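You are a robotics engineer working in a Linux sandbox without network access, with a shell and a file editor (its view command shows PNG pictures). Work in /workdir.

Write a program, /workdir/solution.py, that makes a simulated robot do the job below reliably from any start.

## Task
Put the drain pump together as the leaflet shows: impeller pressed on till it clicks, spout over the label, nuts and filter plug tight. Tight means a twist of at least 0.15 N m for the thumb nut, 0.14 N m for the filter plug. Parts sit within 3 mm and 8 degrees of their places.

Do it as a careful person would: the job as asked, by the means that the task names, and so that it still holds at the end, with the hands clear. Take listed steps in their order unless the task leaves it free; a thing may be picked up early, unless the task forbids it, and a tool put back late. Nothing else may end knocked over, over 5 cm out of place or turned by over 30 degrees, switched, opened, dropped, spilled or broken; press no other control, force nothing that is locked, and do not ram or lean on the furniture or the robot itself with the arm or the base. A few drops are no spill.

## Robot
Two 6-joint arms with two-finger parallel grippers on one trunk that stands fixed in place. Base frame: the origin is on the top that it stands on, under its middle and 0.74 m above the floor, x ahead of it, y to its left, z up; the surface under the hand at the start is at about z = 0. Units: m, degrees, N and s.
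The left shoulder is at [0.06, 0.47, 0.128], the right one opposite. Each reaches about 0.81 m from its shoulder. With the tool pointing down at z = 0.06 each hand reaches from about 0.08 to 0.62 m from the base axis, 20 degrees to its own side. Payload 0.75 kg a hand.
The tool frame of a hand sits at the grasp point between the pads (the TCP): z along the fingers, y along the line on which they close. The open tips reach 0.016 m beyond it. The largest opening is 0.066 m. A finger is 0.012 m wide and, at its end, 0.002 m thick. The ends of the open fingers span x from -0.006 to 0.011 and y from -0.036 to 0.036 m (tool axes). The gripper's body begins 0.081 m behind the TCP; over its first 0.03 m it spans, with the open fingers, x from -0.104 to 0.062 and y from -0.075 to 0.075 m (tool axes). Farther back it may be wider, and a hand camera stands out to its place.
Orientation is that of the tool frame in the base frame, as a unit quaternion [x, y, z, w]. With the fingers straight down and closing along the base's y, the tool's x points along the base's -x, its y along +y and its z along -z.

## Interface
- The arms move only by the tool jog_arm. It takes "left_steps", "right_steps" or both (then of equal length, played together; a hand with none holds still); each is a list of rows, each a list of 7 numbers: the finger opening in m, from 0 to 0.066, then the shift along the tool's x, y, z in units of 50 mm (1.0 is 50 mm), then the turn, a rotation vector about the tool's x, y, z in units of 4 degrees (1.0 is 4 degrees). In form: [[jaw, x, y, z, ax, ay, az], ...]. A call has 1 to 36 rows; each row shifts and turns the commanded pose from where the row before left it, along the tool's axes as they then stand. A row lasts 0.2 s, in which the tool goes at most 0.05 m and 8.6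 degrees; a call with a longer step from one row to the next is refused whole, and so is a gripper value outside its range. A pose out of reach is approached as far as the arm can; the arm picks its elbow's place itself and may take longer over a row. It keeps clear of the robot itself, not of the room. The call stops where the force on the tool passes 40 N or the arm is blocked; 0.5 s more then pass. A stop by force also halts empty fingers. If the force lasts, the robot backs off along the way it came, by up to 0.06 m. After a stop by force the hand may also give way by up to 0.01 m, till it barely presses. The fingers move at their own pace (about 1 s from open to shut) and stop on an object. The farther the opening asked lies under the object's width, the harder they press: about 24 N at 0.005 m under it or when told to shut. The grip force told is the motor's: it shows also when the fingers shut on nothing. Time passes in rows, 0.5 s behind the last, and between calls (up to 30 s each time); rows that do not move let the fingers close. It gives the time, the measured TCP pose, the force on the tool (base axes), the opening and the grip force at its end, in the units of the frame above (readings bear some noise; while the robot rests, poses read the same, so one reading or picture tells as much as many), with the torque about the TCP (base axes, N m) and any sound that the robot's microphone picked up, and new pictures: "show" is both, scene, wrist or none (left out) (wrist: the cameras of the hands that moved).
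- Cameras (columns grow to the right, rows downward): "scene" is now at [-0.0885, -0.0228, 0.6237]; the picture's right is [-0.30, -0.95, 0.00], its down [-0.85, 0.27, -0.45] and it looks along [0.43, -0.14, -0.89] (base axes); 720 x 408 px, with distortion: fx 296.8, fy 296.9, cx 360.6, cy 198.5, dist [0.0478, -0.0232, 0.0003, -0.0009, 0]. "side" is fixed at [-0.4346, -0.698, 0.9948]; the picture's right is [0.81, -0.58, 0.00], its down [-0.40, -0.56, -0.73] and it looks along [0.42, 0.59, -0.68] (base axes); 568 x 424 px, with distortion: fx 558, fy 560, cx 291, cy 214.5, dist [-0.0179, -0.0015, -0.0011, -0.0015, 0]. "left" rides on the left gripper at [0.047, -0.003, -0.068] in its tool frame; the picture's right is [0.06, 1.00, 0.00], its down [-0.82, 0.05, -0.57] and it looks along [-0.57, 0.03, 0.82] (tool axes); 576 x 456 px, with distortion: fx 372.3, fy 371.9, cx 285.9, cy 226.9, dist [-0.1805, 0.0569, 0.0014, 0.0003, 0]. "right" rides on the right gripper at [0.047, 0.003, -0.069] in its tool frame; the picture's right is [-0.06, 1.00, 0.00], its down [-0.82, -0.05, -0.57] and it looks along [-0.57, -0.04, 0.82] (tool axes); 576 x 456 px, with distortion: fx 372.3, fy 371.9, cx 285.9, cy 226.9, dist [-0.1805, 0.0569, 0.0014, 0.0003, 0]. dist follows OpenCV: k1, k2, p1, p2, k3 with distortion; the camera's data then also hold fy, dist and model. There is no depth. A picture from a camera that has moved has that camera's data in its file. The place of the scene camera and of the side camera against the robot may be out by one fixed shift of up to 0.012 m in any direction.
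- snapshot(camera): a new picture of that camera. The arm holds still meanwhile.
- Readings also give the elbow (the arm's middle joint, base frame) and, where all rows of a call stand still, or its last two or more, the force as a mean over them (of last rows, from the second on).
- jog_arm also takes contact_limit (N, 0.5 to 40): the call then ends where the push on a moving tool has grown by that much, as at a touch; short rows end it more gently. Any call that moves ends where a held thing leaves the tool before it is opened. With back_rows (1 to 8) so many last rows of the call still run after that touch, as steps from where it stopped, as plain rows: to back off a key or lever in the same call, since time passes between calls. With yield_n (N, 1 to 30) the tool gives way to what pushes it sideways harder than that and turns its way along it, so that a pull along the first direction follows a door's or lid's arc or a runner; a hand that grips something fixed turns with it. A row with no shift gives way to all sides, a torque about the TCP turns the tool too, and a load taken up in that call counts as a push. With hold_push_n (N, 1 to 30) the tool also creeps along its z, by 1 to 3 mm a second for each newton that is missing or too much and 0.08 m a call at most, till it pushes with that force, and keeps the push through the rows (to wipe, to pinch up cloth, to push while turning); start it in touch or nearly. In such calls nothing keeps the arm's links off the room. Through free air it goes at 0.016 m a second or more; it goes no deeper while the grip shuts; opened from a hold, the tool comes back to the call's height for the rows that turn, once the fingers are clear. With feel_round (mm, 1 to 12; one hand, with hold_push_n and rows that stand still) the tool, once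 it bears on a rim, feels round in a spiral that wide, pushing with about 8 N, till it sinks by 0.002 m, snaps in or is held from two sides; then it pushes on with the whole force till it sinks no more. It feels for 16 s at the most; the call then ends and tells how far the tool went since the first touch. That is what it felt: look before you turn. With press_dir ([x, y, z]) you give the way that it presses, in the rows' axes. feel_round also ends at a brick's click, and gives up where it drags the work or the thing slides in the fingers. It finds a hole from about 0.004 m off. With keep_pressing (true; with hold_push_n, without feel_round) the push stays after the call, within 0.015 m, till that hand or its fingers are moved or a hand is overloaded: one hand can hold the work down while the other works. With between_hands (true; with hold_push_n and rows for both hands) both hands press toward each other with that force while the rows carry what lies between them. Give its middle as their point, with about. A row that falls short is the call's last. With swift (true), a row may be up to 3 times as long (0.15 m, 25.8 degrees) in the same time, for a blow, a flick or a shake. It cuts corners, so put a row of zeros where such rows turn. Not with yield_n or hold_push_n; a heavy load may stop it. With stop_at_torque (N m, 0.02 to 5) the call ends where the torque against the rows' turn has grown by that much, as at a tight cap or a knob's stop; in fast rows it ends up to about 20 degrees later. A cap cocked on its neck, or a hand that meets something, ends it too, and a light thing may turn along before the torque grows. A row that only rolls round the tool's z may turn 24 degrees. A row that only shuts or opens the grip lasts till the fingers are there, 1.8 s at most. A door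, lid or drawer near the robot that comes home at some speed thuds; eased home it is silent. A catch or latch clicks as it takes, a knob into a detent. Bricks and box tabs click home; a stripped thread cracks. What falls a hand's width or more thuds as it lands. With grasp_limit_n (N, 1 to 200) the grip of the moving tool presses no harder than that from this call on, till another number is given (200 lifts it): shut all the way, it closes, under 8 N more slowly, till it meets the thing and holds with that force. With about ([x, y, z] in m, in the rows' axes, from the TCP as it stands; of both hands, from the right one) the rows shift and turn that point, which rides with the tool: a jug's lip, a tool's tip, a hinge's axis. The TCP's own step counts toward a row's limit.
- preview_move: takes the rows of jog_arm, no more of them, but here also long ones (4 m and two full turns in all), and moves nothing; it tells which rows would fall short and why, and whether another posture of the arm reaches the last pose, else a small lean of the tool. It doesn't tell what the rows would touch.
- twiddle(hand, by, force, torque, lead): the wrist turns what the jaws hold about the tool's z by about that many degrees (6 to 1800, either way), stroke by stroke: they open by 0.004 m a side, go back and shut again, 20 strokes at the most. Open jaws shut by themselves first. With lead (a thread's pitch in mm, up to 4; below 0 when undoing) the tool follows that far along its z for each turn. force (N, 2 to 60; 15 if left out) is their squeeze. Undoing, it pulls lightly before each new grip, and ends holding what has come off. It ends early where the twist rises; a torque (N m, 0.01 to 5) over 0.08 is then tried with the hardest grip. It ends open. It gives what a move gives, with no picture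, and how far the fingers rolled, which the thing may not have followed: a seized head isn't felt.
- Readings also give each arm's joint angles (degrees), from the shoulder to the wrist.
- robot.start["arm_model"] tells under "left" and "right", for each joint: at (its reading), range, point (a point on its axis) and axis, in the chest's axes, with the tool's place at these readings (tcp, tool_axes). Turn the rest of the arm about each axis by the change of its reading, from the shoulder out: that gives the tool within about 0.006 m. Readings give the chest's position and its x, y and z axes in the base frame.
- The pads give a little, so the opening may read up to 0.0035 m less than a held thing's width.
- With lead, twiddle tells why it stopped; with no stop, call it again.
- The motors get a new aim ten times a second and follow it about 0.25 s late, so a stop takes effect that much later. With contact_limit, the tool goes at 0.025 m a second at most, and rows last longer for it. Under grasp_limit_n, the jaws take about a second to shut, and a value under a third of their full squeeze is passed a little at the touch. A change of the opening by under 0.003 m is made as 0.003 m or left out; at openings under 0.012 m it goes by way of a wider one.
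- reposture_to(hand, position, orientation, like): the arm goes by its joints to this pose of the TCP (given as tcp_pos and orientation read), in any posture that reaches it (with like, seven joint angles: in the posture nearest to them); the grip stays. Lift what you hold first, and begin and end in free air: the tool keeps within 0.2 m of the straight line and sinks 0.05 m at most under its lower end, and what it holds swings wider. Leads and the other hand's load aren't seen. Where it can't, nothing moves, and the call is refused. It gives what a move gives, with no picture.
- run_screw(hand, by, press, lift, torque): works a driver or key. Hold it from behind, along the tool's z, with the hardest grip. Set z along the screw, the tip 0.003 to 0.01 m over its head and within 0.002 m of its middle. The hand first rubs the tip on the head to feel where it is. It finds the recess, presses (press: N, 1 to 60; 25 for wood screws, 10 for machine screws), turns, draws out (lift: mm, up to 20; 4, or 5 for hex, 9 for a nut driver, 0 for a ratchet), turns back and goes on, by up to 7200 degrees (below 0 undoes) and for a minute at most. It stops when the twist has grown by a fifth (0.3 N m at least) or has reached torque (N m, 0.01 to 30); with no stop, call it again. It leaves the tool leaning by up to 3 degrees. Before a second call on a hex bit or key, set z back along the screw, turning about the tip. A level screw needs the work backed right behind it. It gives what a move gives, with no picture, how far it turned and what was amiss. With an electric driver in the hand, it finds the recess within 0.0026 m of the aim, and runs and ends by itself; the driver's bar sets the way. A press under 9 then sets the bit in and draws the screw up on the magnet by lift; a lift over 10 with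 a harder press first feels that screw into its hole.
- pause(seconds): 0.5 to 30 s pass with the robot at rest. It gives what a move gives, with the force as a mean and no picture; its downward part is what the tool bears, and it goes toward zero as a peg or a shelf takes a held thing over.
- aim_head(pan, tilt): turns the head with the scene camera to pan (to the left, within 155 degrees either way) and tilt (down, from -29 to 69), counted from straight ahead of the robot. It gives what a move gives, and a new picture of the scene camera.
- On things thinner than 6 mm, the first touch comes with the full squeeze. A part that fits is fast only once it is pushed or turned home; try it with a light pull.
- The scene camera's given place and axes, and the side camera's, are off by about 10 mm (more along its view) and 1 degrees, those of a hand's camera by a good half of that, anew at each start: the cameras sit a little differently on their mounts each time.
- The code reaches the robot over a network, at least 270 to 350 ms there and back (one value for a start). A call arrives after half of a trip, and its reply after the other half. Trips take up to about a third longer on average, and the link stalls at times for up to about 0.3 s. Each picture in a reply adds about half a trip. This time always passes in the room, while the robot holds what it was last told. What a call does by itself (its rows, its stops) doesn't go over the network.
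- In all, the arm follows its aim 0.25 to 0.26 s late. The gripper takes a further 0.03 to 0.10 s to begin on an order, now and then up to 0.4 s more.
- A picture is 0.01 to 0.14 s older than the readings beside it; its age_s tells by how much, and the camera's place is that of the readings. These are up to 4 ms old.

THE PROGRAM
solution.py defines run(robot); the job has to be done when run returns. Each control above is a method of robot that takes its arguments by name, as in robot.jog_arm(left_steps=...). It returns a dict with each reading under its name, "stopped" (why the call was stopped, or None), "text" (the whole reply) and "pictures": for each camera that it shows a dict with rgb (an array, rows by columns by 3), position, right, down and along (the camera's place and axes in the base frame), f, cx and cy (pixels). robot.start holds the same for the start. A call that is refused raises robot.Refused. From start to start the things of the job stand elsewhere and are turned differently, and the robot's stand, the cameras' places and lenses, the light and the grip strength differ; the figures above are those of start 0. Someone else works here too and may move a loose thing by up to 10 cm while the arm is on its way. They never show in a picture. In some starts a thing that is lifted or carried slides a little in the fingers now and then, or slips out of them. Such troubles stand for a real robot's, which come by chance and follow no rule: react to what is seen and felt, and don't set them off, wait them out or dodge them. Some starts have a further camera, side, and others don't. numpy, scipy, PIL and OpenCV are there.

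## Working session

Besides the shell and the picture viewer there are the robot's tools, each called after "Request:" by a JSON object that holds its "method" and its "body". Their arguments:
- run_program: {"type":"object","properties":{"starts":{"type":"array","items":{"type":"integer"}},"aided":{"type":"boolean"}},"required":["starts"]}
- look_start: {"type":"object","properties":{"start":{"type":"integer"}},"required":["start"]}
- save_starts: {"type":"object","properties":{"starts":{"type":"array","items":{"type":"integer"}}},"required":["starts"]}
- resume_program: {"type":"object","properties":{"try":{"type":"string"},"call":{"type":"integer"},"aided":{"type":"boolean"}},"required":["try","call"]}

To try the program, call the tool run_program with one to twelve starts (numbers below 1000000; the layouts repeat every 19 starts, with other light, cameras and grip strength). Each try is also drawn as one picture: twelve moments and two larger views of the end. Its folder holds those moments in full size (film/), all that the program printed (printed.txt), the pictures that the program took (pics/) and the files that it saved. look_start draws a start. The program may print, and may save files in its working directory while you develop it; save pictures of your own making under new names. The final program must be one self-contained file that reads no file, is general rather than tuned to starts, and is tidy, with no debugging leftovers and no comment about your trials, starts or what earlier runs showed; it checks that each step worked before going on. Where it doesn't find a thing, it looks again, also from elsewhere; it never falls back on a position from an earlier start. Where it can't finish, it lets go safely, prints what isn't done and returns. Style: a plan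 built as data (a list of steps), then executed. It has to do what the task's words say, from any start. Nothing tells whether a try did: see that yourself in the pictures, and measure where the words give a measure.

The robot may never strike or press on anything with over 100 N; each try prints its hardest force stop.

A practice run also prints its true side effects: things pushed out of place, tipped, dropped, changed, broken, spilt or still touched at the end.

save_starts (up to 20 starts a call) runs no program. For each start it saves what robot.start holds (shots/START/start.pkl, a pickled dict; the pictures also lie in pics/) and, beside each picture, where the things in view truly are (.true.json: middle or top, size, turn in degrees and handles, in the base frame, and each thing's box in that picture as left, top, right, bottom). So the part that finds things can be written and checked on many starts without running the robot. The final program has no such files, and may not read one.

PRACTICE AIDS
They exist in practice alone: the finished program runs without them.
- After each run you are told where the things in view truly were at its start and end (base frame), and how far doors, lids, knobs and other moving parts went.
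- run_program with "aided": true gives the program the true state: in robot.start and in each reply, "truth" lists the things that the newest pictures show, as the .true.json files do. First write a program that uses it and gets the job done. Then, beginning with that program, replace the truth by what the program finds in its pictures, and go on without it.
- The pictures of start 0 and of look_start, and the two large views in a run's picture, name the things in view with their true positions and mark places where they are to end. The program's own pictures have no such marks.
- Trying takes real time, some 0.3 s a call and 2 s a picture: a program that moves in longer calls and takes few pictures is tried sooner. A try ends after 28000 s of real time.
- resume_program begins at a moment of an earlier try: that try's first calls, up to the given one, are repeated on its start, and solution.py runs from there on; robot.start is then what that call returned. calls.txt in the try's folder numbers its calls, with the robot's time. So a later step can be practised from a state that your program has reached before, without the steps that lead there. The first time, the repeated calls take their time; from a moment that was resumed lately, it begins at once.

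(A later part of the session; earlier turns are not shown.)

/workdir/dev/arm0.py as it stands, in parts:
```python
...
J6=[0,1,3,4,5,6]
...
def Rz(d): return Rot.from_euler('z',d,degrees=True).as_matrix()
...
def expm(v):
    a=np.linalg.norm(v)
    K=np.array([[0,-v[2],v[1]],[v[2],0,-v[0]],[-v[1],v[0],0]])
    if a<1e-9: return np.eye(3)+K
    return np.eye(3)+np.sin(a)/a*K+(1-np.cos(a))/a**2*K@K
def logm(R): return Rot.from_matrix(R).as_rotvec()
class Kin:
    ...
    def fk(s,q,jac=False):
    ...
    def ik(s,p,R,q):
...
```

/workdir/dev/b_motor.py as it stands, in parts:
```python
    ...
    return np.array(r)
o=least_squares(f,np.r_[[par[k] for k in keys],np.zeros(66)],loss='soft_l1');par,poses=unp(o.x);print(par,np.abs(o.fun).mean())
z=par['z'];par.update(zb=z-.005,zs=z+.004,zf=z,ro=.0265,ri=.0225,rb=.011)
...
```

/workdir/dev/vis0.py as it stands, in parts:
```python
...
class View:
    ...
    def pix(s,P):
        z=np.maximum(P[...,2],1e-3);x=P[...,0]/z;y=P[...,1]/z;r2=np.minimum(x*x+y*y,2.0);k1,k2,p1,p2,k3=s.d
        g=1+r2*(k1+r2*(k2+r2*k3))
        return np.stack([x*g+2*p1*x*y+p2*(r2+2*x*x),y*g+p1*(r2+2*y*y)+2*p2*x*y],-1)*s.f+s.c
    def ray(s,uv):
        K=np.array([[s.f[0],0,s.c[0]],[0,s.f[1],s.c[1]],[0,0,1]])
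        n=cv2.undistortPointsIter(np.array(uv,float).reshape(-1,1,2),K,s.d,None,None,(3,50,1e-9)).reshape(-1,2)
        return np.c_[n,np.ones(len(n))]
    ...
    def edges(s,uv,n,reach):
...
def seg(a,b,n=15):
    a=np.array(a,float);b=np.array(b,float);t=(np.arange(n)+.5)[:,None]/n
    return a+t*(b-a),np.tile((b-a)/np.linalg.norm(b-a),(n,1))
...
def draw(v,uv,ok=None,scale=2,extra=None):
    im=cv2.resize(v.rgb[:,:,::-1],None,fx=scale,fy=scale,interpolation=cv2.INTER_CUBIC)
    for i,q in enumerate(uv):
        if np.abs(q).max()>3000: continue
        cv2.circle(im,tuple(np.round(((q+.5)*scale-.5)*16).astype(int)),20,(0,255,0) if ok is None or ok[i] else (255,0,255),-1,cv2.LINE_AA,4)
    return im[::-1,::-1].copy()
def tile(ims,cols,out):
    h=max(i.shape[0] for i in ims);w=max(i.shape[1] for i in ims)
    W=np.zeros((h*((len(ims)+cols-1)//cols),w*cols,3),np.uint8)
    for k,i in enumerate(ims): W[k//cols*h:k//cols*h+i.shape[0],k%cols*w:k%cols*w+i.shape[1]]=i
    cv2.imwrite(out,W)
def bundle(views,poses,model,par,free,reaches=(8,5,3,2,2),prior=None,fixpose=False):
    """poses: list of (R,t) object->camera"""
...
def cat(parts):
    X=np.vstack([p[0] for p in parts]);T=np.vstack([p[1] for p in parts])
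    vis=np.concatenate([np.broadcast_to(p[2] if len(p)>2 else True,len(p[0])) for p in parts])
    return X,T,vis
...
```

View /workdir/pics/m.png

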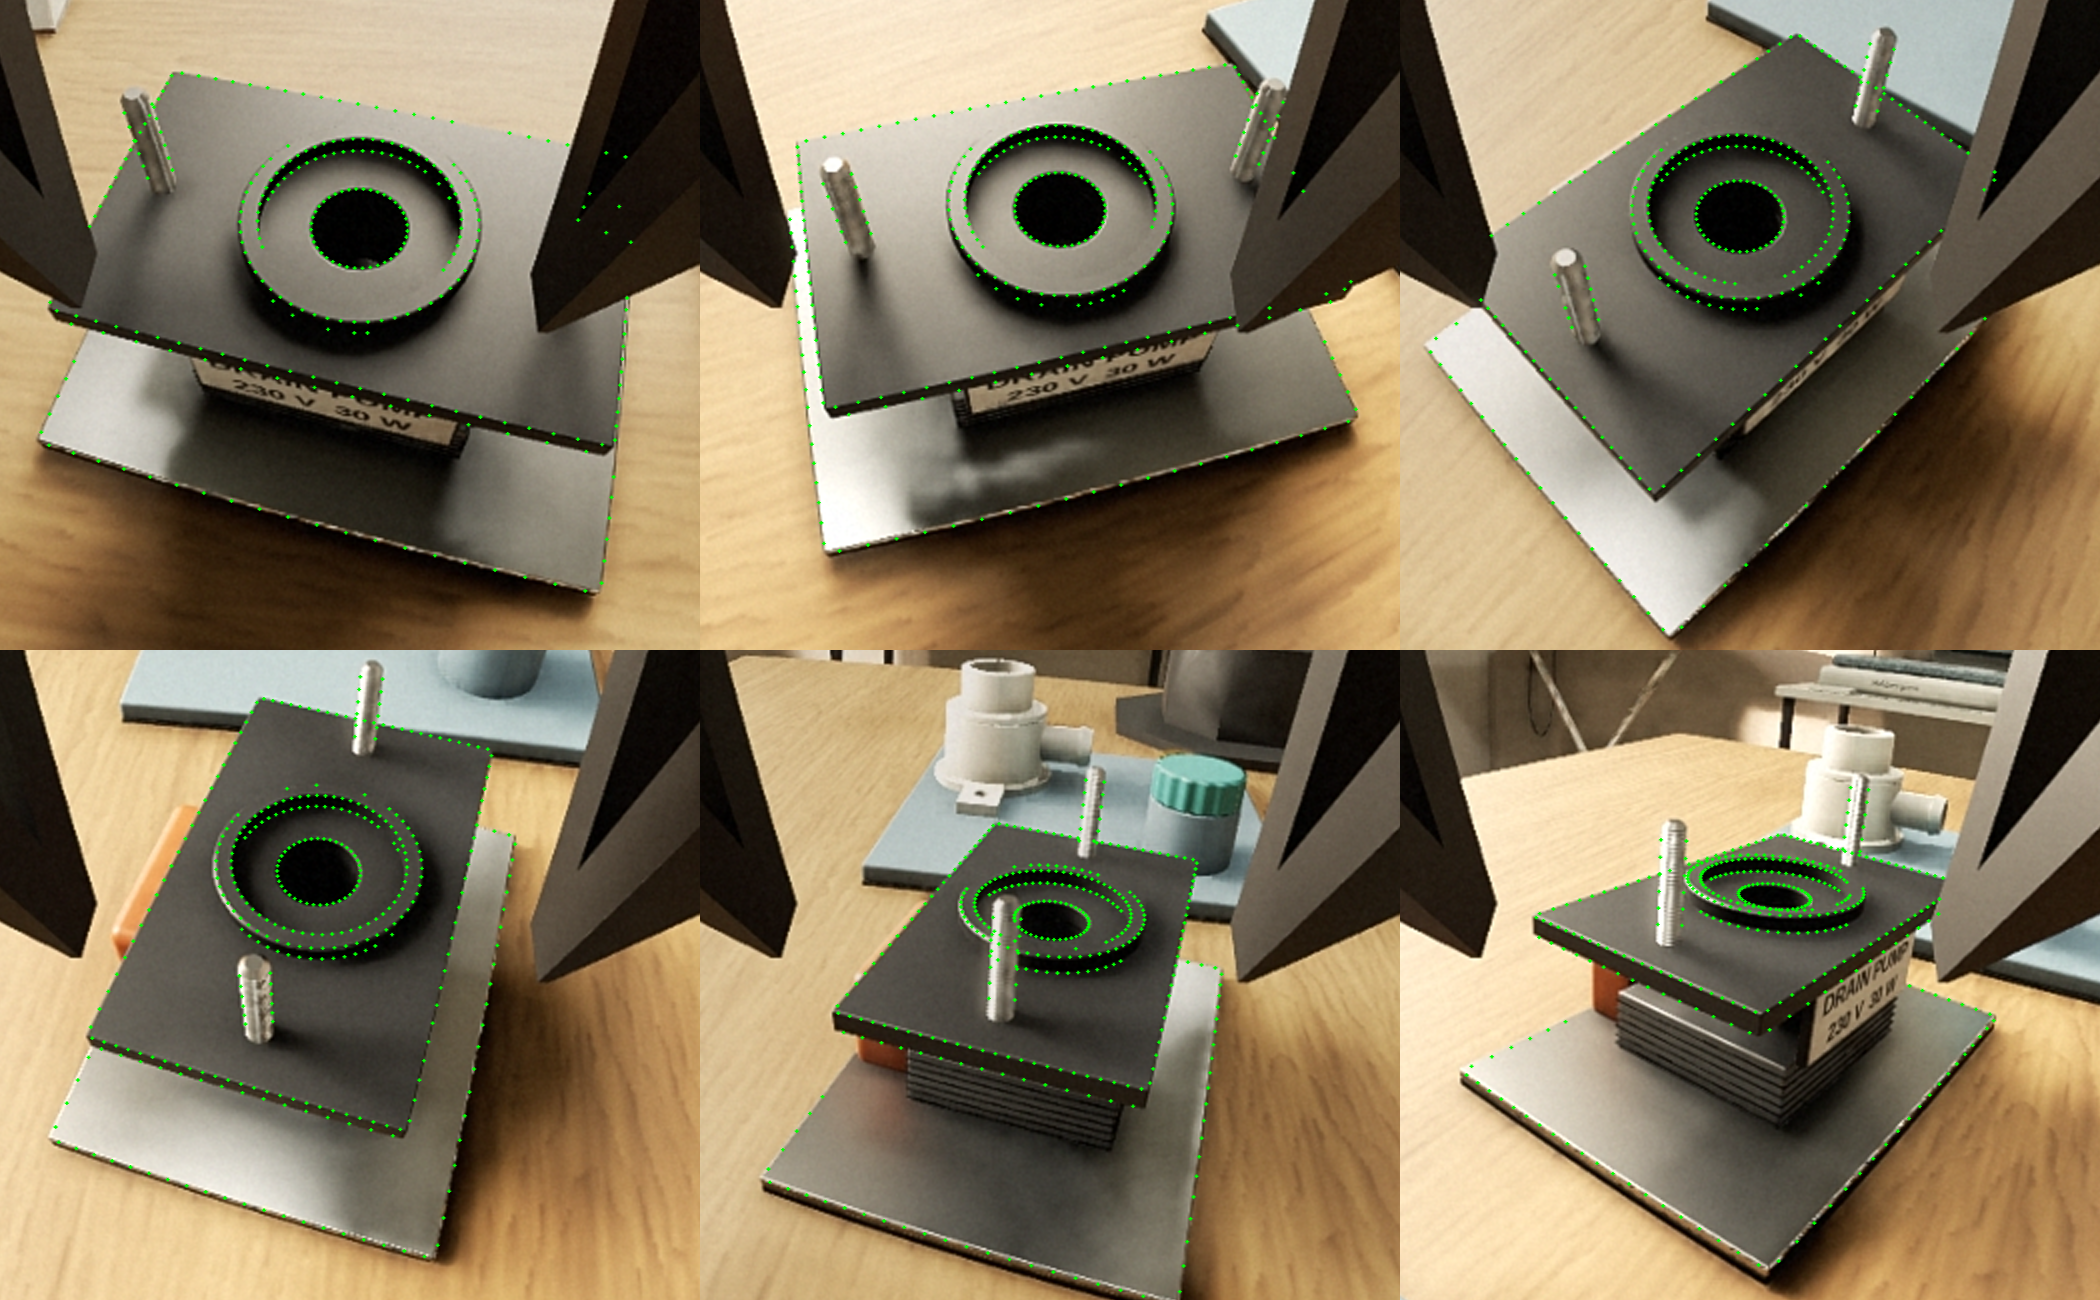

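```bash
cd /workdir/dev; cat > kfit.py <<'EOF'
from vis0 import *
exec(open('b_motor.py').read().split("Ro=Rz")[0].split("views=")[1].split('\n',1)[1])
par,poses=pickle.load(open('motor_fit.pkl','rb'))
log=pickle.load(open('../runs/004_start0/log.pkl','rb'))
rs=[l[3] for l in log if l[0]=='motor']
K=Kin(log[0][3],'left')
Ro=Rz(-101);po=np.array([.19,-.032,0])
np.set_printoptions(precision=2,suppress=True,linewidth=200)
def qof(r,v):
    q=np.radians(np.array(r['left_joint angles'])[J6])
    return K.ik(np.array(r['left_tcp_pos']),v.R@Rm.T,q)
views=[View(r['pictures']['left']) for r in rs]
ms=[];ps=[]
for r,v in zip(rs,views):
    Rt=Rot.from_quat(r['left_orientation']).as_matrix();ms.append(Rt.T@v.R);ps.append(Rt.T@(v.p-r['left_tcp_pos']))
Rm=Rot.from_matrix(ms).mean().as_matrix();pm=np.mean(ps,0);print('mount',pm*1000,np.std(ps,0)*1000,Rm)
def pred(x,q):
    p,R,J=K.fk(q,True)
    g=J[2]   # joint torque of a unit weight at the tcp
    p,R=K.fk(q+x[:6]+x[12:18]*g)
    return p+R@(pm+x[6:9]),R@Rm@expm(x[9:12])
def res(x,qs,poses,w=1):
    out=[]
    for q,(R,t) in zip(qs,poses):
        p,Rc=pred(x,q);Rw=Rz(x[21])@Ro;pw=po+x[18:21]
        tt=Rc.T@(pw+[0,0,.06]-p)
        out.append(np.r_[(tt-t-R@[0,0,.06])*1000,np.degrees(logm(Rc.T@Rw@R.T))*3])
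    return np.array(out)
qs=[qof(r,v) for r,v in zip(rs,views)]
print(res(np.zeros(22),qs,poses))
for name,sd in [('off',np.r_[[.04]*6,[.005]*3,[.01]*3,[1e-6]*6,.0005,.0005,.0005,.5]),('grav',np.r_[[.04]*6,[.005]*3,[.01]*3,[.1]*6,.0005,.0005,.0005,.5])]:
    o=least_squares(lambda x:np.r_[res(x,qs,poses).ravel(),x/sd*.3],np.zeros(22),x_scale=sd)
    print(name,np.degrees(o.x[:6]),o.x[6:9]*1000,np.degrees(o.x[9:12]),np.degrees(o.x[12:18]),o.x[18:21]*1000,o.x[21]);print(res(o.x,qs,poses))
log3=pickle.load(open('../runs/003_start0/log.pkl','rb'))
rs3=[l[3] for l in log3 if l[3].get('pictures') and 'left' in l[3]['pictures'] and l[0]=='go'][:16]
v3=[View(r['pictures']['left']) for r in rs3];q3=[qof(r,v) for r,v in zip(rs3,v3)]
p3=[]
for q in q3:
    p,Rc=pred(o.x,q);p3.append((Rc.T@Rz(o.x[21])@Ro,Rc.T@(po+o.x[18:21]-p)))
_,p3,obs=bundle(v3,p3,model,par,[],reaches=(8,5,3,2,2))
print(np.c_[res(o.x,q3,p3),[r['pictures']['left']['age_s'] for r in rs3]])
pickle.dump((qs,poses,q3,p3,Rm,pm),open('kdata.pkl','wb'))
EOF
python3 kfit.py
```

```text
mount [ 46.24  -3.36 -69.05] [0.17 0.21 0.17] [[ 0.06 -0.82 -0.57]
 [ 1.    0.05  0.03]
 [ 0.   -0.57  0.82]]
[[  7.18 -12.34 -15.21   9.17   4.13  -0.08]
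 [  4.95 -10.01 -15.08   8.26   5.45  -1.24]
 [  3.48 -12.46 -16.54   8.28   2.52  -4.02]
 [  0.6  -13.18 -18.74   5.94  -1.79  -6.73]
 [ -2.8  -12.36 -18.45   0.93  -3.51  -7.89]
 [  1.28  -8.24 -18.19   0.27   0.85 -10.68]
 [ 11.29 -13.29 -16.23   4.42   7.18  -8.23]
 [  4.2  -15.06 -17.03   8.5    2.27  -3.33]
 [  5.97  -7.52 -14.17   7.09   8.5    2.58]
 [  4.3   -3.89 -12.31   1.98   8.98   4.57]
 [  3.42  -9.68 -19.46   9.46   2.89  -0.07]]
off [-1.31 -0.06 -0.24  2.85  1.43  0.57] [15.48 -3.76 -7.03] [-0.04  0.41  0.28] [-0.  0. -0.  0. -0.  0.] [ 0.05 -0.58  0.22] 0.8089900542190362
[[ 0.09 -0.01 -0.08  0.52 -1.12 -0.01]
 [-0.08 -0.23  0.2  -0.49 -0.   -0.08]
 [-0.14 -0.04  0.29 -0.42  0.8   0.08]
 [ 0.15  0.04 -0.47 -0.07 -0.13  0.03]
 [ 0.3  -0.27  0.37 -0.47  0.04  0.09]
 [-0.01  0.21 -0.18  0.04 -0.57 -0.42]
 [-0.24 -0.16 -0.03  0.13  0.25  0.2 ]
 [-0.07 -0.    0.11 -0.34  0.59  0.04]
 [-0.02 -0.01 -0.57  0.82  0.2   0.32]
 [ 0.08  0.26  0.37 -0.23 -0.11 -0.2 ]
 [-0.06  0.17 -0.04  0.52  0.14 -0.02]]
grav [-1.31  0.16  0.11  2.85  1.41  0.6 ] [15.52 -3.81 -7.23] [-0.06  0.42  0.29] [ 0.    0.37  1.26  1.02 -1.35  0.  ] [ 0.1  -0.77  0.26] 0.8435232149726599
[[ 0.11 -0.03 -0.06  0.58 -1.1  -0.01]
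 [-0.06 -0.24  0.2  -0.44  0.01 -0.08]
 [-0.14 -0.02  0.23 -0.36  0.78  0.06]
 [ 0.13  0.08 -0.55 -0.02 -0.16  0.  ]
 [ 0.25 -0.22  0.28 -0.43  0.01  0.06]
 [ 0.08  0.07 -0.08 -0.01 -0.49 -0.3 ]
 [-0.41 -0.14  0.03 -0.04  0.17  0.11]
 [-0.06 -0.02  0.05 -0.28  0.57  0.02]
 [-0.   -0.05 -0.5   0.83  0.23  0.33]
 [ 0.06  0.19  0.46 -0.26 -0.1  -0.19]
 [ 0.05  0.36 -0.1   0.39  0.17  0.01]]
reach 8 med [0.28, 0.27, 0.29, 0.26, 0.28, 0.25, 0.24, 0.34, 0.27, 0.24, 0.27, 0.29, 0.24, 0.25, 0.26, 0.27]
reach 5 med [0.23, 0.25, 0.2, 0.23, 0.23, 0.22, 0.21, 0.26, 0.26, 0.21, 0.25, 0.26, 0.23, 0.22, 0.24, 0.25]
reach 3 med [0.23, 0.22, 0.19, 0.21, 0.21, 0.21, 0.19, 0.23, 0.23, 0.2, 0.23, 0.2, 0.23, 0.2, 0.21, 0.22]
reach 2 med [0.22, 0.22, 0.18, 0.19, 0.21, 0.19, 0.17, 0.21, 0.21, 0.19, 0.22, 0.19, 0.22, 0.18, 0.19, 0.21]
reach 2 med [0.21, 0.21, 0.18, 0.18, 0.19, 0.18, 0.18, 0.21, 0.21, 0.18, 0.21, 0.19, 0.21, 0.18, 0.19, 0.2]
{}
[[ 0.23 -0.52  0.66 -0.03  0.08  0.08  0.11]
 [-0.   -0.18  0.65 -0.39 -0.12  0.33  0.12]
 [ 0.47 -0.14  1.47 -0.43  0.43  0.04  0.11]
 [-0.17 -0.79  0.27 -0.26 -0.25 -0.07  0.13]
 [ 0.73  0.37 -0.48 -0.55  0.19  0.33  0.12]
 [ 0.14  0.4   0.67 -0.53 -0.22 -0.26  0.12]
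 [ 0.2  -0.43  0.34  0.01 -0.08 -0.15  0.11]
 [-0.05 -0.8   0.05 -1.09 -0.12  0.61  0.13]
 [-0.01 -0.12  0.31  0.37  0.28  0.09  0.12]
 [ 0.15  0.16  0.65  0.02  0.23 -0.4   0.11]
 [ 0.41 -0.09  0.58 -0.72  0.12  0.36  0.1 ]
 [-0.44  0.27  0.18 -0.36 -0.33  0.24  0.11]
 [ 0.41 -0.22  0.77 -0.52 -0.16 -0.07  0.1 ]
 [-0.4   0.12  0.39 -0.38 -0.38 -0.08  0.12]
 [-0.13  0.18  0.48 -0.43 -0.54  0.32  0.1 ]
 [-0.07 -0.23  0.25 -0.26  0.48  0.25  0.1 ]]
```

```bash
cd /workdir/dev; python3 - <<'EOF'
from vis0 import *
log=pickle.load(open('../runs/004_start0/log.pkl','rb'))
ims=[]
for l in log:
    if l[0]=='jaw' and l[1]=='right':
        r=l[3];print(r['right_grip_width'],r['left_grip_width'])
        im=r['pictures']['right']['rgb'][::-1,::-1,::-1]
        ims.append((255*(im/255.)**0.5).astype(np.uint8))
ims=[cv2.resize(i,None,fx=1.5,fy=1.5,interpolation=cv2.INTER_CUBIC) for i in ims]
tile([ims[i] for i in (0,2,4,5)],2,'../pics/m.png')
EOF
```

```text
0.066 0.066
0.0499 0.0499
0.04 0.04
0.0299 0.0299
0.02 0.02
0.0099 0.0099
0.0 0.0
```

View /workdir/pics/m.png

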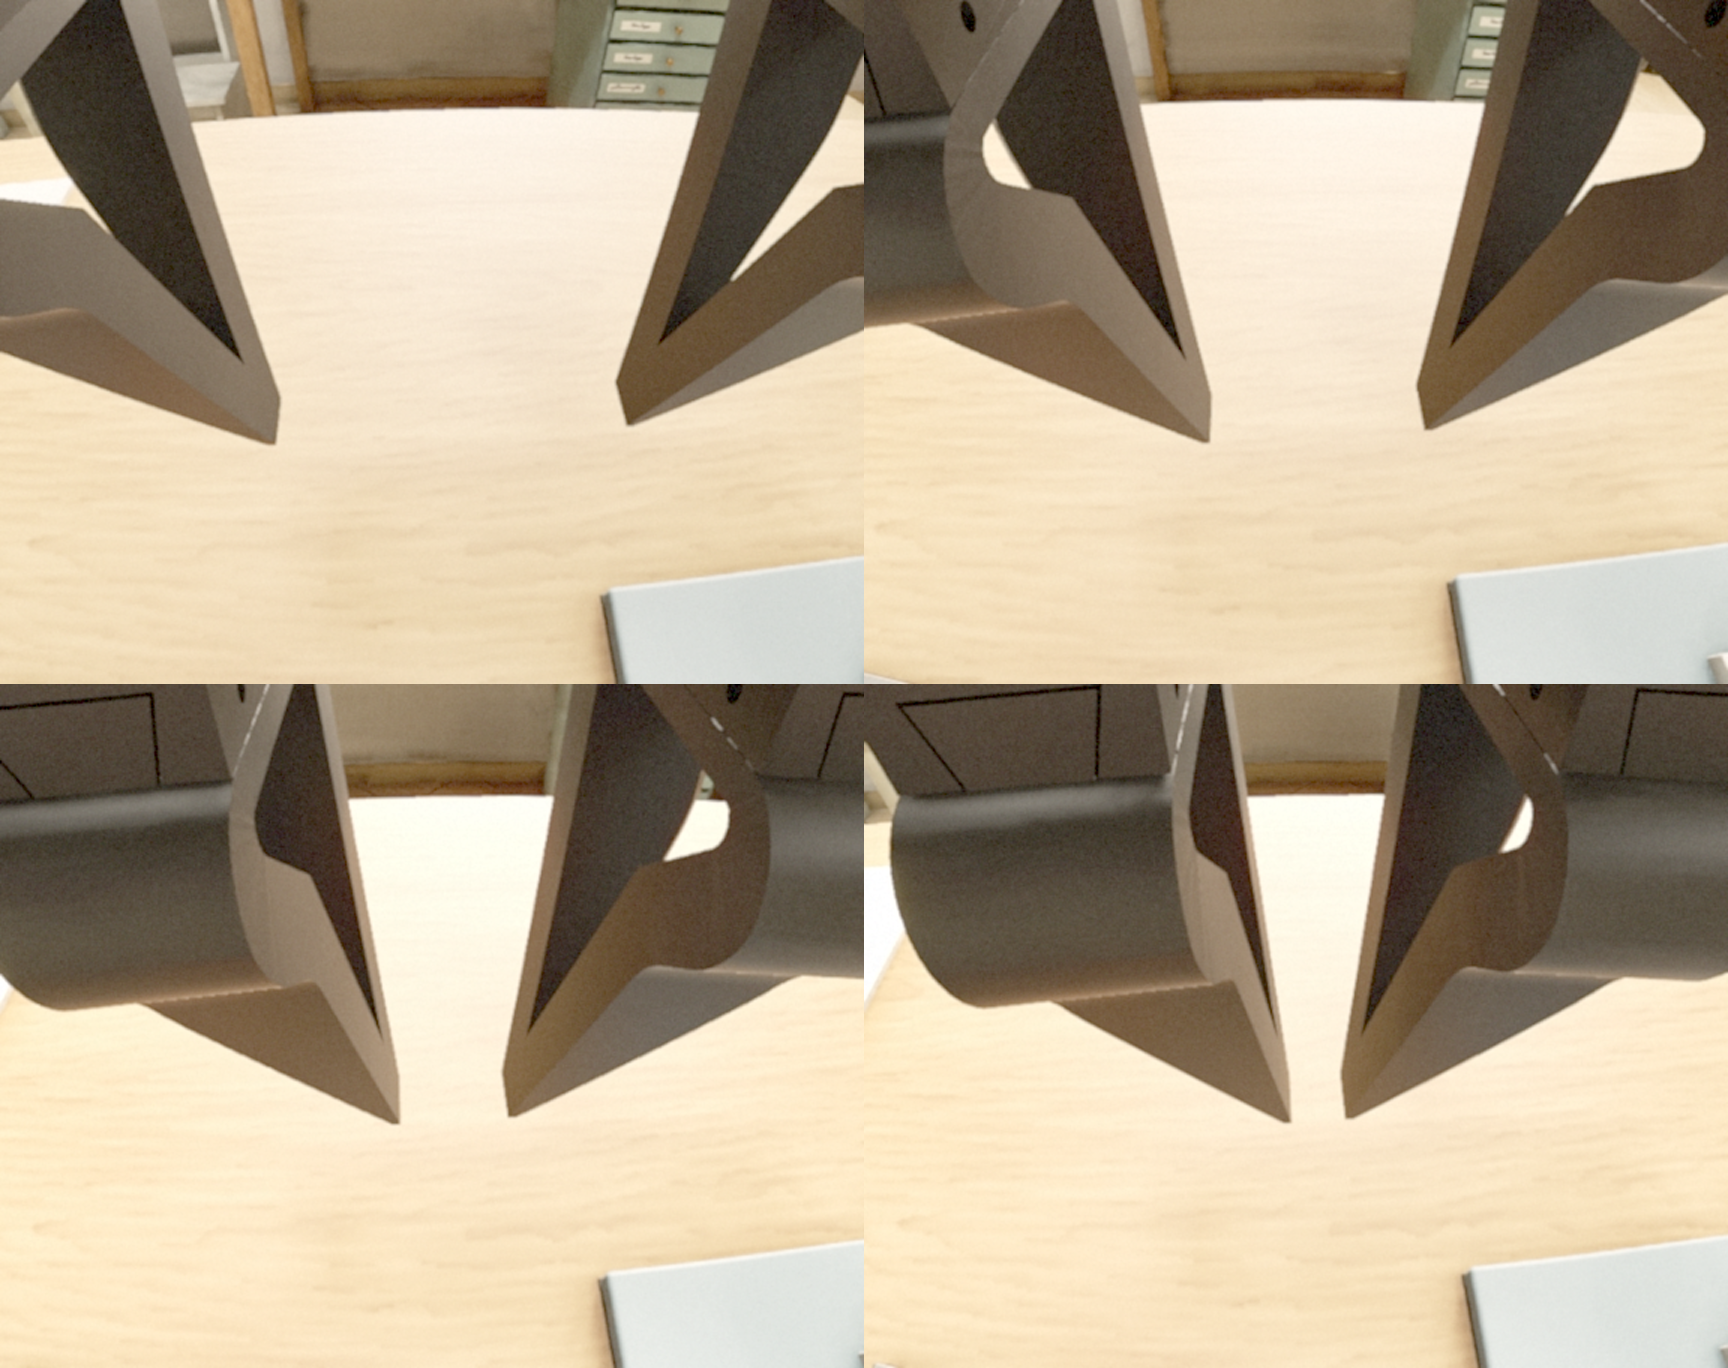

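```bash
cd /workdir/dev; cat > b_finger.py <<'EOF'
from vis0 import *
np.set_printoptions(precision=2,suppress=True,linewidth=200)
log=pickle.load(open('../runs/004_start0/log.pkl','rb'))
data={h:[(View(l[3]['pictures'][h]),l[3][h+'_grip_width'],l[3]) for l in log if l[0]=='jaw' and l[1]==h][:6] for h in('left','right')}
mount={}
for h in data:
    Rs=[];ps=[]
    for v,w,r in data[h]:
        Rt=Rot.from_quat(r[h+'_orientation']).as_matrix();Rs.append(Rt.T@v.R);ps.append(Rt.T@(v.p-r[h+'_tcp_pos']))
    mount[h]=(Rot.from_matrix(Rs).mean().as_matrix(),np.mean(ps,0));print(mount[h][1]*1000,mount[h][0].T.round(4).tolist())
keys=['xt','xf','t','xn','yn','g','yf','xi']
par=dict(xt=.006,xf=.02,t=.001,xn=.02,yn=.015,g=0,yf=0,xi=.02)
def model(P,w):
    parts=[]
    for s in(1,-1):
        y=w/2+P['g']
        parts+=[seg([-P['xt'],s*y,.016],[-P['xf'],s*(y+P['yf']),-.03],20),seg([-P['xt'],s*y,.016],[P['xt'],s*y,.016],6),seg([P['xt'],s*(y+P['t']),.016],[P['xn'],s*(y+P['yn']),-.03],20),seg([P['xt'],s*y,.016],[P['xi'],s*(y+P['yf']),-.03],20)]
    return cat(parts)
def proj(v,h,x,X):
    R,p=mount[h];R=R@expm(x[:3]);p=p+x[3:]
    return v.pix((X-p)@R)
# hand-picked points (right hand, montage scale 1.5, rotated)
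clk={0:[((280,400),(273,443)),((617,382),(630,424))],2:[((347,397),(345,441)),((553,385),(561,429))],4:[((399,392),(398,438)),((503,389),(510,432))]}
lines={0:[((154,0),(0,345),(77,309)),((737,0),(864,325),(837,283))],2:[((249,0),(45,323),(206,301)),((634,0),(864,288),(745,281))],4:[((330,0),(140,320),(316,299)),((585,0),(785,297),(655,281))]}
def f(x):
    P={**par,**dict(zip(keys,x[6:]))};r=[]
    for i in clk:
        v,w,_=data['right'][i]
        U=lambda q:np.array([575,455])-((np.array(q)+.5)/1.5-.5)
        for s,c,l in zip((1,-1),clk[i],lines[i]):
            y=w/2
            r+=list(proj(v,'right',x[:6],np.array([-P['xt'],s*y,.016]))-U(c[0]))+list(proj(v,'right',x[:6],np.array([P['xt'],s*y,.016]))-U(c[1]))
            for (a,b),q in zip([([-P['xt'],s*y,.016],[-P['xf'],s*y,-.03]),([P['xt'],s*(y+P['t']),.016],[P['xn'],s*(y+P['yn']),-.03]),([P['xt'],s*y,.016],[P['xi'],s*y,-.03])],l):
                R,p=mount['right'];R=R@expm(x[:3]);p=p+x[3:6];n=np.cross((np.array(a)-p)@R,(np.array(b)-p)@R);n/=np.linalg.norm(n[:2]);r.append(372*n@v.ray(U(q))[0])
    return np.r_[r,x[:3]/.01,(x[6:]-[par[k] for k in keys])/.02,(P['xi']-P['xf'])/.001]
o=least_squares(f,np.r_[np.zeros(6),[par[k] for k in keys]],x_scale=.001);print(o.x*1000,np.abs(o.fun).mean())
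par.update(zip(keys,o.x[6:]));par['g']=0;par['yf']=0
xs=np.r_[np.radians([-.04,.41,.28]),.0155,-.0038,-.007,o.x[:6]]
for reach in (8,5,3,2,2):
    obs=[]
    for k,h in enumerate(data):
        for v,w,_ in data[h]:
            X,T,_=model(par,w);uv=proj(v,h,xs[6*k:6*k+6],X);d=proj(v,h,xs[6*k:6*k+6],X+T*1e-4)-uv;d/=np.linalg.norm(d,axis=1)[:,None];n=np.c_[-d[:,1],d[:,0]]
            off,ok,b=v.edges(uv,n,reach);obs.append((v,h,k,w,uv+off[:,None]*n,n,ok))
    def f(x):
        P=dict(zip(keys,x[12:]))
        return np.concatenate([((proj(v,h,x[6*k:6*k+6],model(P,w)[0])-q)*n).sum(1)[ok] for v,h,k,w,q,n,ok in obs]+[x[:3]/.01,x[6:9]/.01,[(P['xi']-P['xf'])/.003,P['yf']/.0001]])
    o=least_squares(f,np.r_[xs,[par[k] for k in keys]],x_scale=.001,loss='cauchy',f_scale=.2*reach);xs=o.x[:12];par=dict(zip(keys,o.x[12:]))
    print(np.median(np.abs(o.fun)),np.degrees(xs[:3]),xs[3:6]*1000,np.degrees(xs[6:9]),xs[9:]*1000,{k:round(v*1000,2) for k,v in par.items()})
tile([draw(v,proj(v,h,xs[6*k:6*k+6],model(par,w)[0])[ok],scale=1.5) for v,h,k,w,q,n,ok in [obs[i] for i in (0,3,6,10)]],2,'../pics/m.png')
EOF
python3 b_finger.py
```

```text
[ 46.35  -3.35 -68.97] [[0.0588, 0.9983, 0.001], [-0.8166, 0.0487, -0.5752], [-0.5742, 0.033, 0.818]]
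[ 48.46   3.22 -68.25] [[-0.0611, 0.9981, 0.0014], [-0.817, -0.0492, -0.5745], [-0.5734, -0.0362, 0.8185]]
[ 43.35  20.63  -7.99  -3.62   0.99 -10.45   4.43  11.58  -6.14  11.48  21.68   0.     0.    16.07] 3.3450406646858872
1.0687269360359568 [ 0.09  3.22 -0.1 ] [16.   -9.27 -4.96] [ 0.68  0.48 -0.36] [ -0.63   2.5  -10.26] {'xt': np.float64(4.87), 'xf': np.float64(18.36), 't': np.float64(-1.77), 'xn': np.float64(13.01), 'yn': np.float64(23.03), 'g': np.float64(0.02), 'yf': np.float64(3.15), 'xi': np.float64(14.29)}
0.4094539178368912 [0.4  3.99 0.63] [ 16.63 -10.71  -5.04] [ 0.35  0.11 -0.3 ] [  0.31   3.25 -10.07] {'xt': np.float64(4.93), 'xf': np.float64(21.06), 't': np.float64(1.33), 'xn': np.float64(13.99), 'yn': np.float64(21.44), 'g': np.float64(0.12), 'yf': np.float64(4.42), 'xi': np.float64(13.82)}
0.2500410838516671 [7.08 3.94 1.31] [  6.21 -10.16 -11.81] [ 6.93 -0.38 -0.53] [-10.72   3.58 -14.91] {'xt': np.float64(4.87), 'xf': np.float64(27.52), 't': np.float64(1.38), 'xn': np.float64(8.68), 'yn': np.float64(21.0), 'g': np.float64(0.1), 'yf': np.float64(4.76), 'xi': np.float64(8.18)}
0.23396011679357012 [7.24 3.42 1.66] [  6.17  -9.19 -12.13] [ 7.23 -0.42 -0.54] [-11.24   3.61 -15.06] {'xt': np.float64(4.87), 'xf': np.float64(27.85), 't': np.float64(1.4), 'xn': np.float64(8.42), 'yn': np.float64(21.05), 'g': np.float64(0.1), 'yf': np.float64(4.78), 'xi': np.float64(7.92)}
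0.23203119122636456 [7.04 3.21 1.84] [  6.68  -8.86 -12.2 ] [ 6.97 -0.37 -0.53] [-10.79   3.56 -14.88] {'xt': np.float64(4.88), 'xf': np.float64(27.51), 't': np.float64(1.39), 'xn': np.float64(8.64), 'yn': np.float64(21.03), 'g': np.float64(0.1), 'yf': np.float64(4.73), 'xi': np.float64(8.18)}
```

View /workdir/pics/m.png

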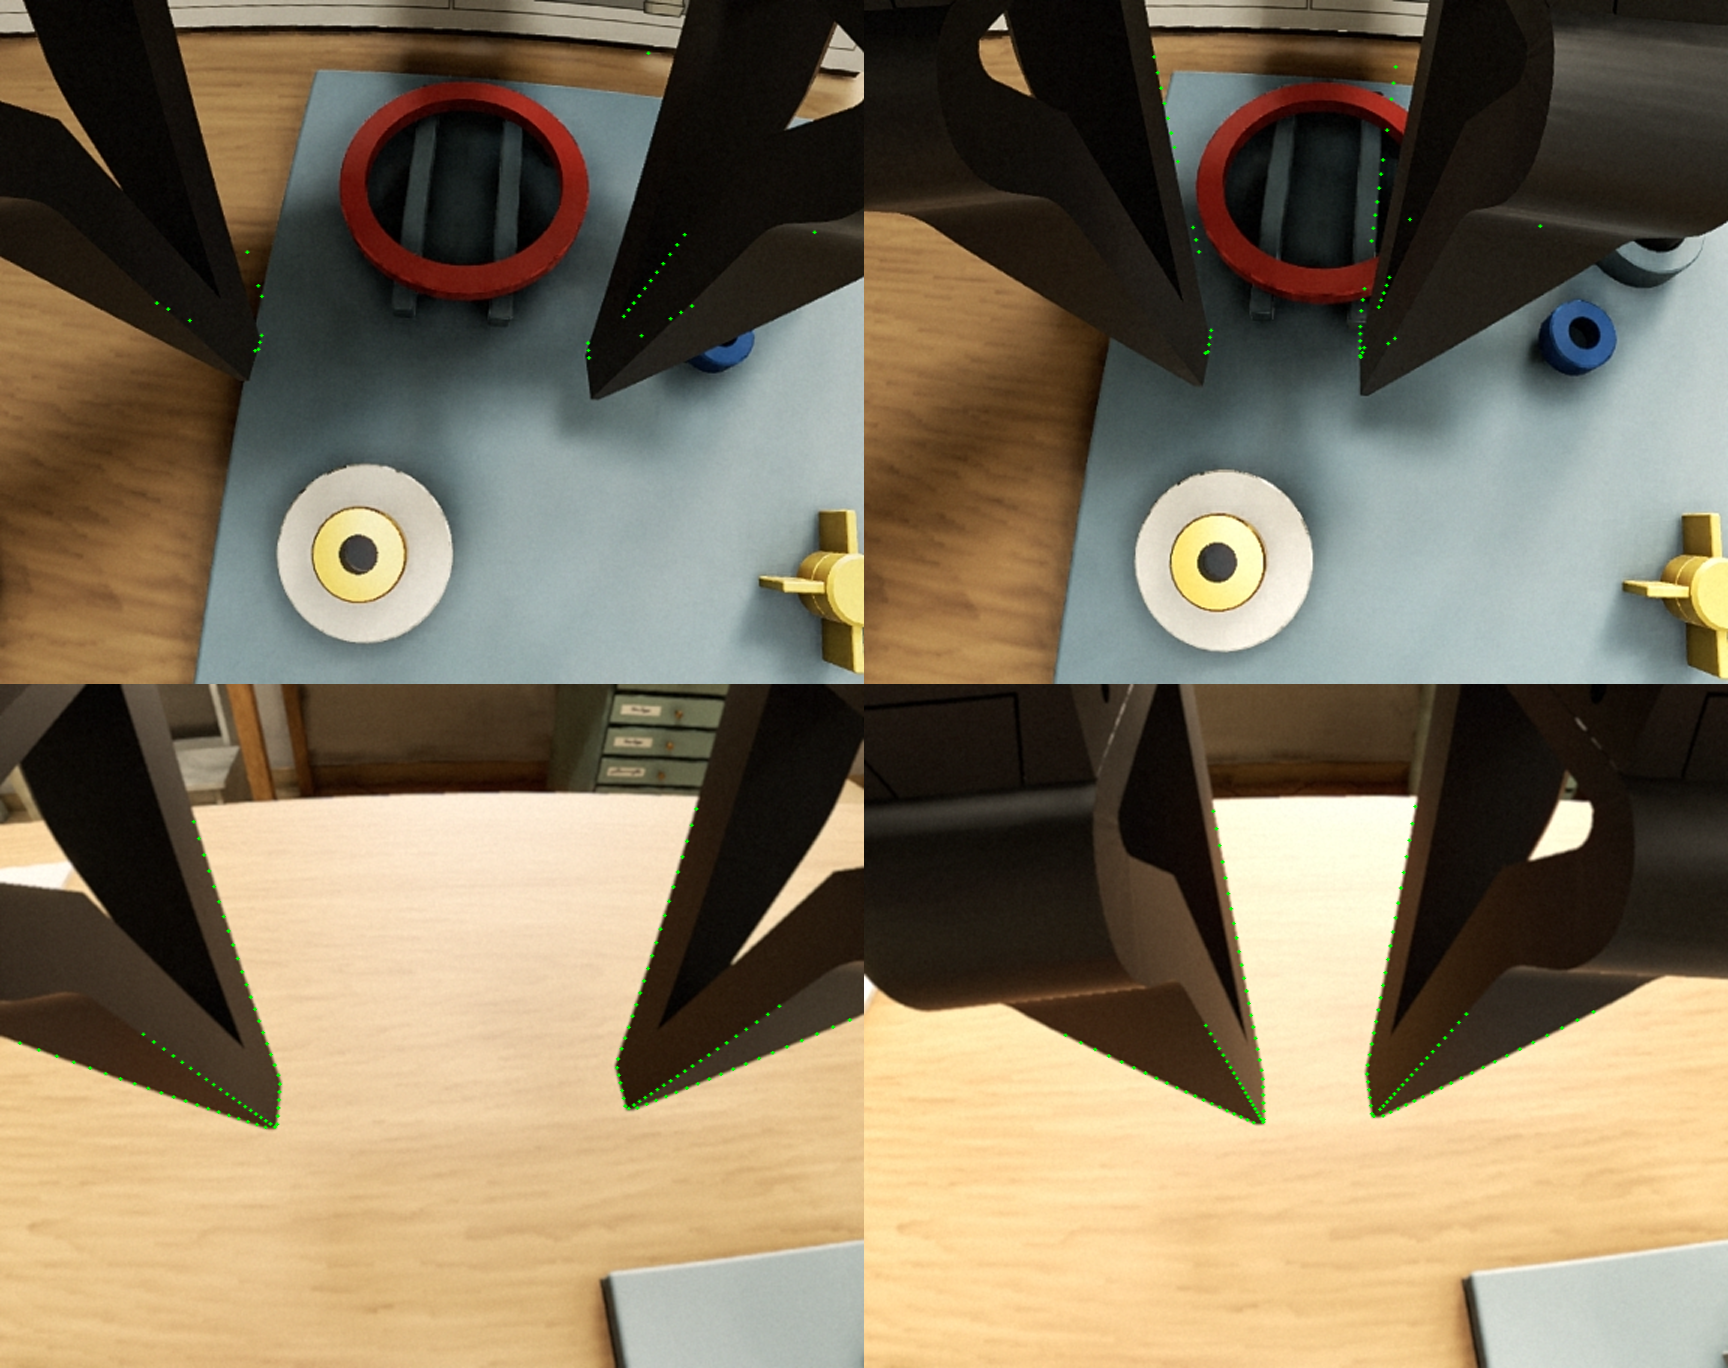

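```bash
cd /workdir/dev; python3 - <<'EOF'
s=open('b_finger.py').read()
a=s.index("# hand-picked");b=s.index("for reach in")
s=s[:a]+'''
keys=['xa','xb','zt','za','xf','t','xn','yn','g','yf','xi','yi']
par=dict(xa=0.0,xb=.0097,zt=.016,za=.016,xf=-.016,t=.0014,xn=.019,yn=.021,g=0,yf=.0047,xi=.0185,yi=.0047)
def model(P,w):
    parts=[]
    for s in(1,-1):
        y=w/2+P['g'];A=[P['xa'],s*y,P['za']];B=[P['xb'],s*y,P['zt']]
        parts+=[seg(A,[P['xf'],s*(y+P['yf']),-.03],20),seg(A,B,6),seg([P['xb'],s*(y+P['t']),P['zt']],[P['xn'],s*(y+P['yn']),-.03],20),seg(B,[P['xi'],s*(y+P['yi']),-.03],20)]
    return cat(parts)
x0=np.r_[np.radians([-.04,.41,.28]),.0155,-.0038,-.007]
xs=np.r_[x0,np.radians([.35,.11,-.3]),.0050,.0032,-.010]
'''+s[b:].replace("[x[:3]/.01,x[6:9]/.01,[(P['xi']-P['xf'])/.003,P['yf']/.0001]]","[(x[:6]-x0)*[1e4,0,0,1e4,0,1e4]]").replace("loss='cauchy'","loss='soft_l1'").replace("(8,5,3,2,2)","(10,8,5,3,2,2)")
open('b_finger.py','w').write(s)
EOF
python3 b_finger.py
```

```text
[ 46.35  -3.35 -68.97] [[0.0588, 0.9983, 0.001], [-0.8166, 0.0487, -0.5752], [-0.5742, 0.033, 0.818]]
[ 48.46   3.22 -68.25] [[-0.0611, 0.9981, 0.0014], [-0.817, -0.0492, -0.5745], [-0.5734, -0.0362, 0.8185]]
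0.3038631418838269 [-0.04  0.52  0.06] [15.5  -4.04 -7.  ] [ 0.38 -0.02 -0.29] [ 4.09  3.47 -9.65] {'xa': np.float64(-0.85), 'xb': np.float64(9.79), 'zt': np.float64(14.93), 'za': np.float64(15.81), 'xf': np.float64(-17.71), 't': np.float64(0.59), 'xn': np.float64(17.59), 'yn': np.float64(22.5), 'g': np.float64(-0.05), 'yf': np.float64(4.77), 'xi': np.float64(17.45), 'yi': np.float64(4.89)}
0.24366242005060984 [-0.04  0.45  0.1 ] [15.5  -3.93 -7.  ] [ 0.21 -0.02 -0.3 ] [ 4.18  3.48 -9.4 ] {'xa': np.float64(-1.06), 'xb': np.float64(9.35), 'zt': np.float64(15.34), 'za': np.float64(15.88), 'xf': np.float64(-17.38), 't': np.float64(0.91), 'xn': np.float64(17.65), 'yn': np.float64(22.38), 'g': np.float64(-0.02), 'yf': np.float64(4.6), 'xi': np.float64(17.37), 'yi': np.float64(4.94)}
0.20092760167794727 [-0.04  0.45  0.11] [15.5  -3.91 -7.  ] [ 0.13 -0.02 -0.3 ] [ 4.28  3.48 -9.41] {'xa': np.float64(-1.17), 'xb': np.float64(8.94), 'zt': np.float64(15.64), 'za': np.float64(15.77), 'xf': np.float64(-17.17), 't': np.float64(1.37), 'xn': np.float64(17.79), 'yn': np.float64(22.07), 'g': np.float64(0.01), 'yf': np.float64(4.5), 'xi': np.float64(17.44), 'yi': np.float64(4.93)}
0.18199913706502605 [-0.04  0.46  0.12] [15.5  -3.93 -7.  ] [ 0.18 -0.02 -0.3 ] [ 4.27  3.47 -9.54] {'xa': np.float64(-1.14), 'xb': np.float64(8.85), 'zt': np.float64(15.66), 'za': np.float64(15.66), 'xf': np.float64(-16.91), 't': np.float64(1.56), 'xn': np.float64(17.84), 'yn': np.float64(21.97), 'g': np.float64(0.02), 'yf': np.float64(4.4), 'xi': np.float64(17.47), 'yi': np.float64(4.93)}
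0.17305720916655182 [-0.04  0.46  0.11] [15.5  -3.94 -7.  ] [ 0.18 -0.02 -0.3 ] [ 4.27  3.46 -9.54] {'xa': np.float64(-1.15), 'xb': np.float64(8.81), 'zt': np.float64(15.73), 'za': np.float64(15.67), 'xf': np.float64(-16.85), 't': np.float64(1.58), 'xn': np.float64(17.86), 'yn': np.float64(21.92), 'g': np.float64(0.02), 'yf': np.float64(4.38), 'xi': np.float64(17.47), 'yi': np.float64(4.92)}
0.17198245886576186 [-0.04  0.47  0.11] [15.5  -3.94 -7.  ] [ 0.18 -0.03 -0.3 ] [ 4.27  3.47 -9.54] {'xa': np.float64(-1.15), 'xb': np.float64(8.81), 'zt': np.float64(15.72), 'za': np.float64(15.66), 'xf': np.float64(-16.84), 't': np.float64(1.59), 'xn': np.float64(17.86), 'yn': np.float64(21.92), 'g': np.float64(0.02), 'yf': np.float64(4.38), 'xi': np.float64(17.47), 'yi': np.float64(4.92)}
```

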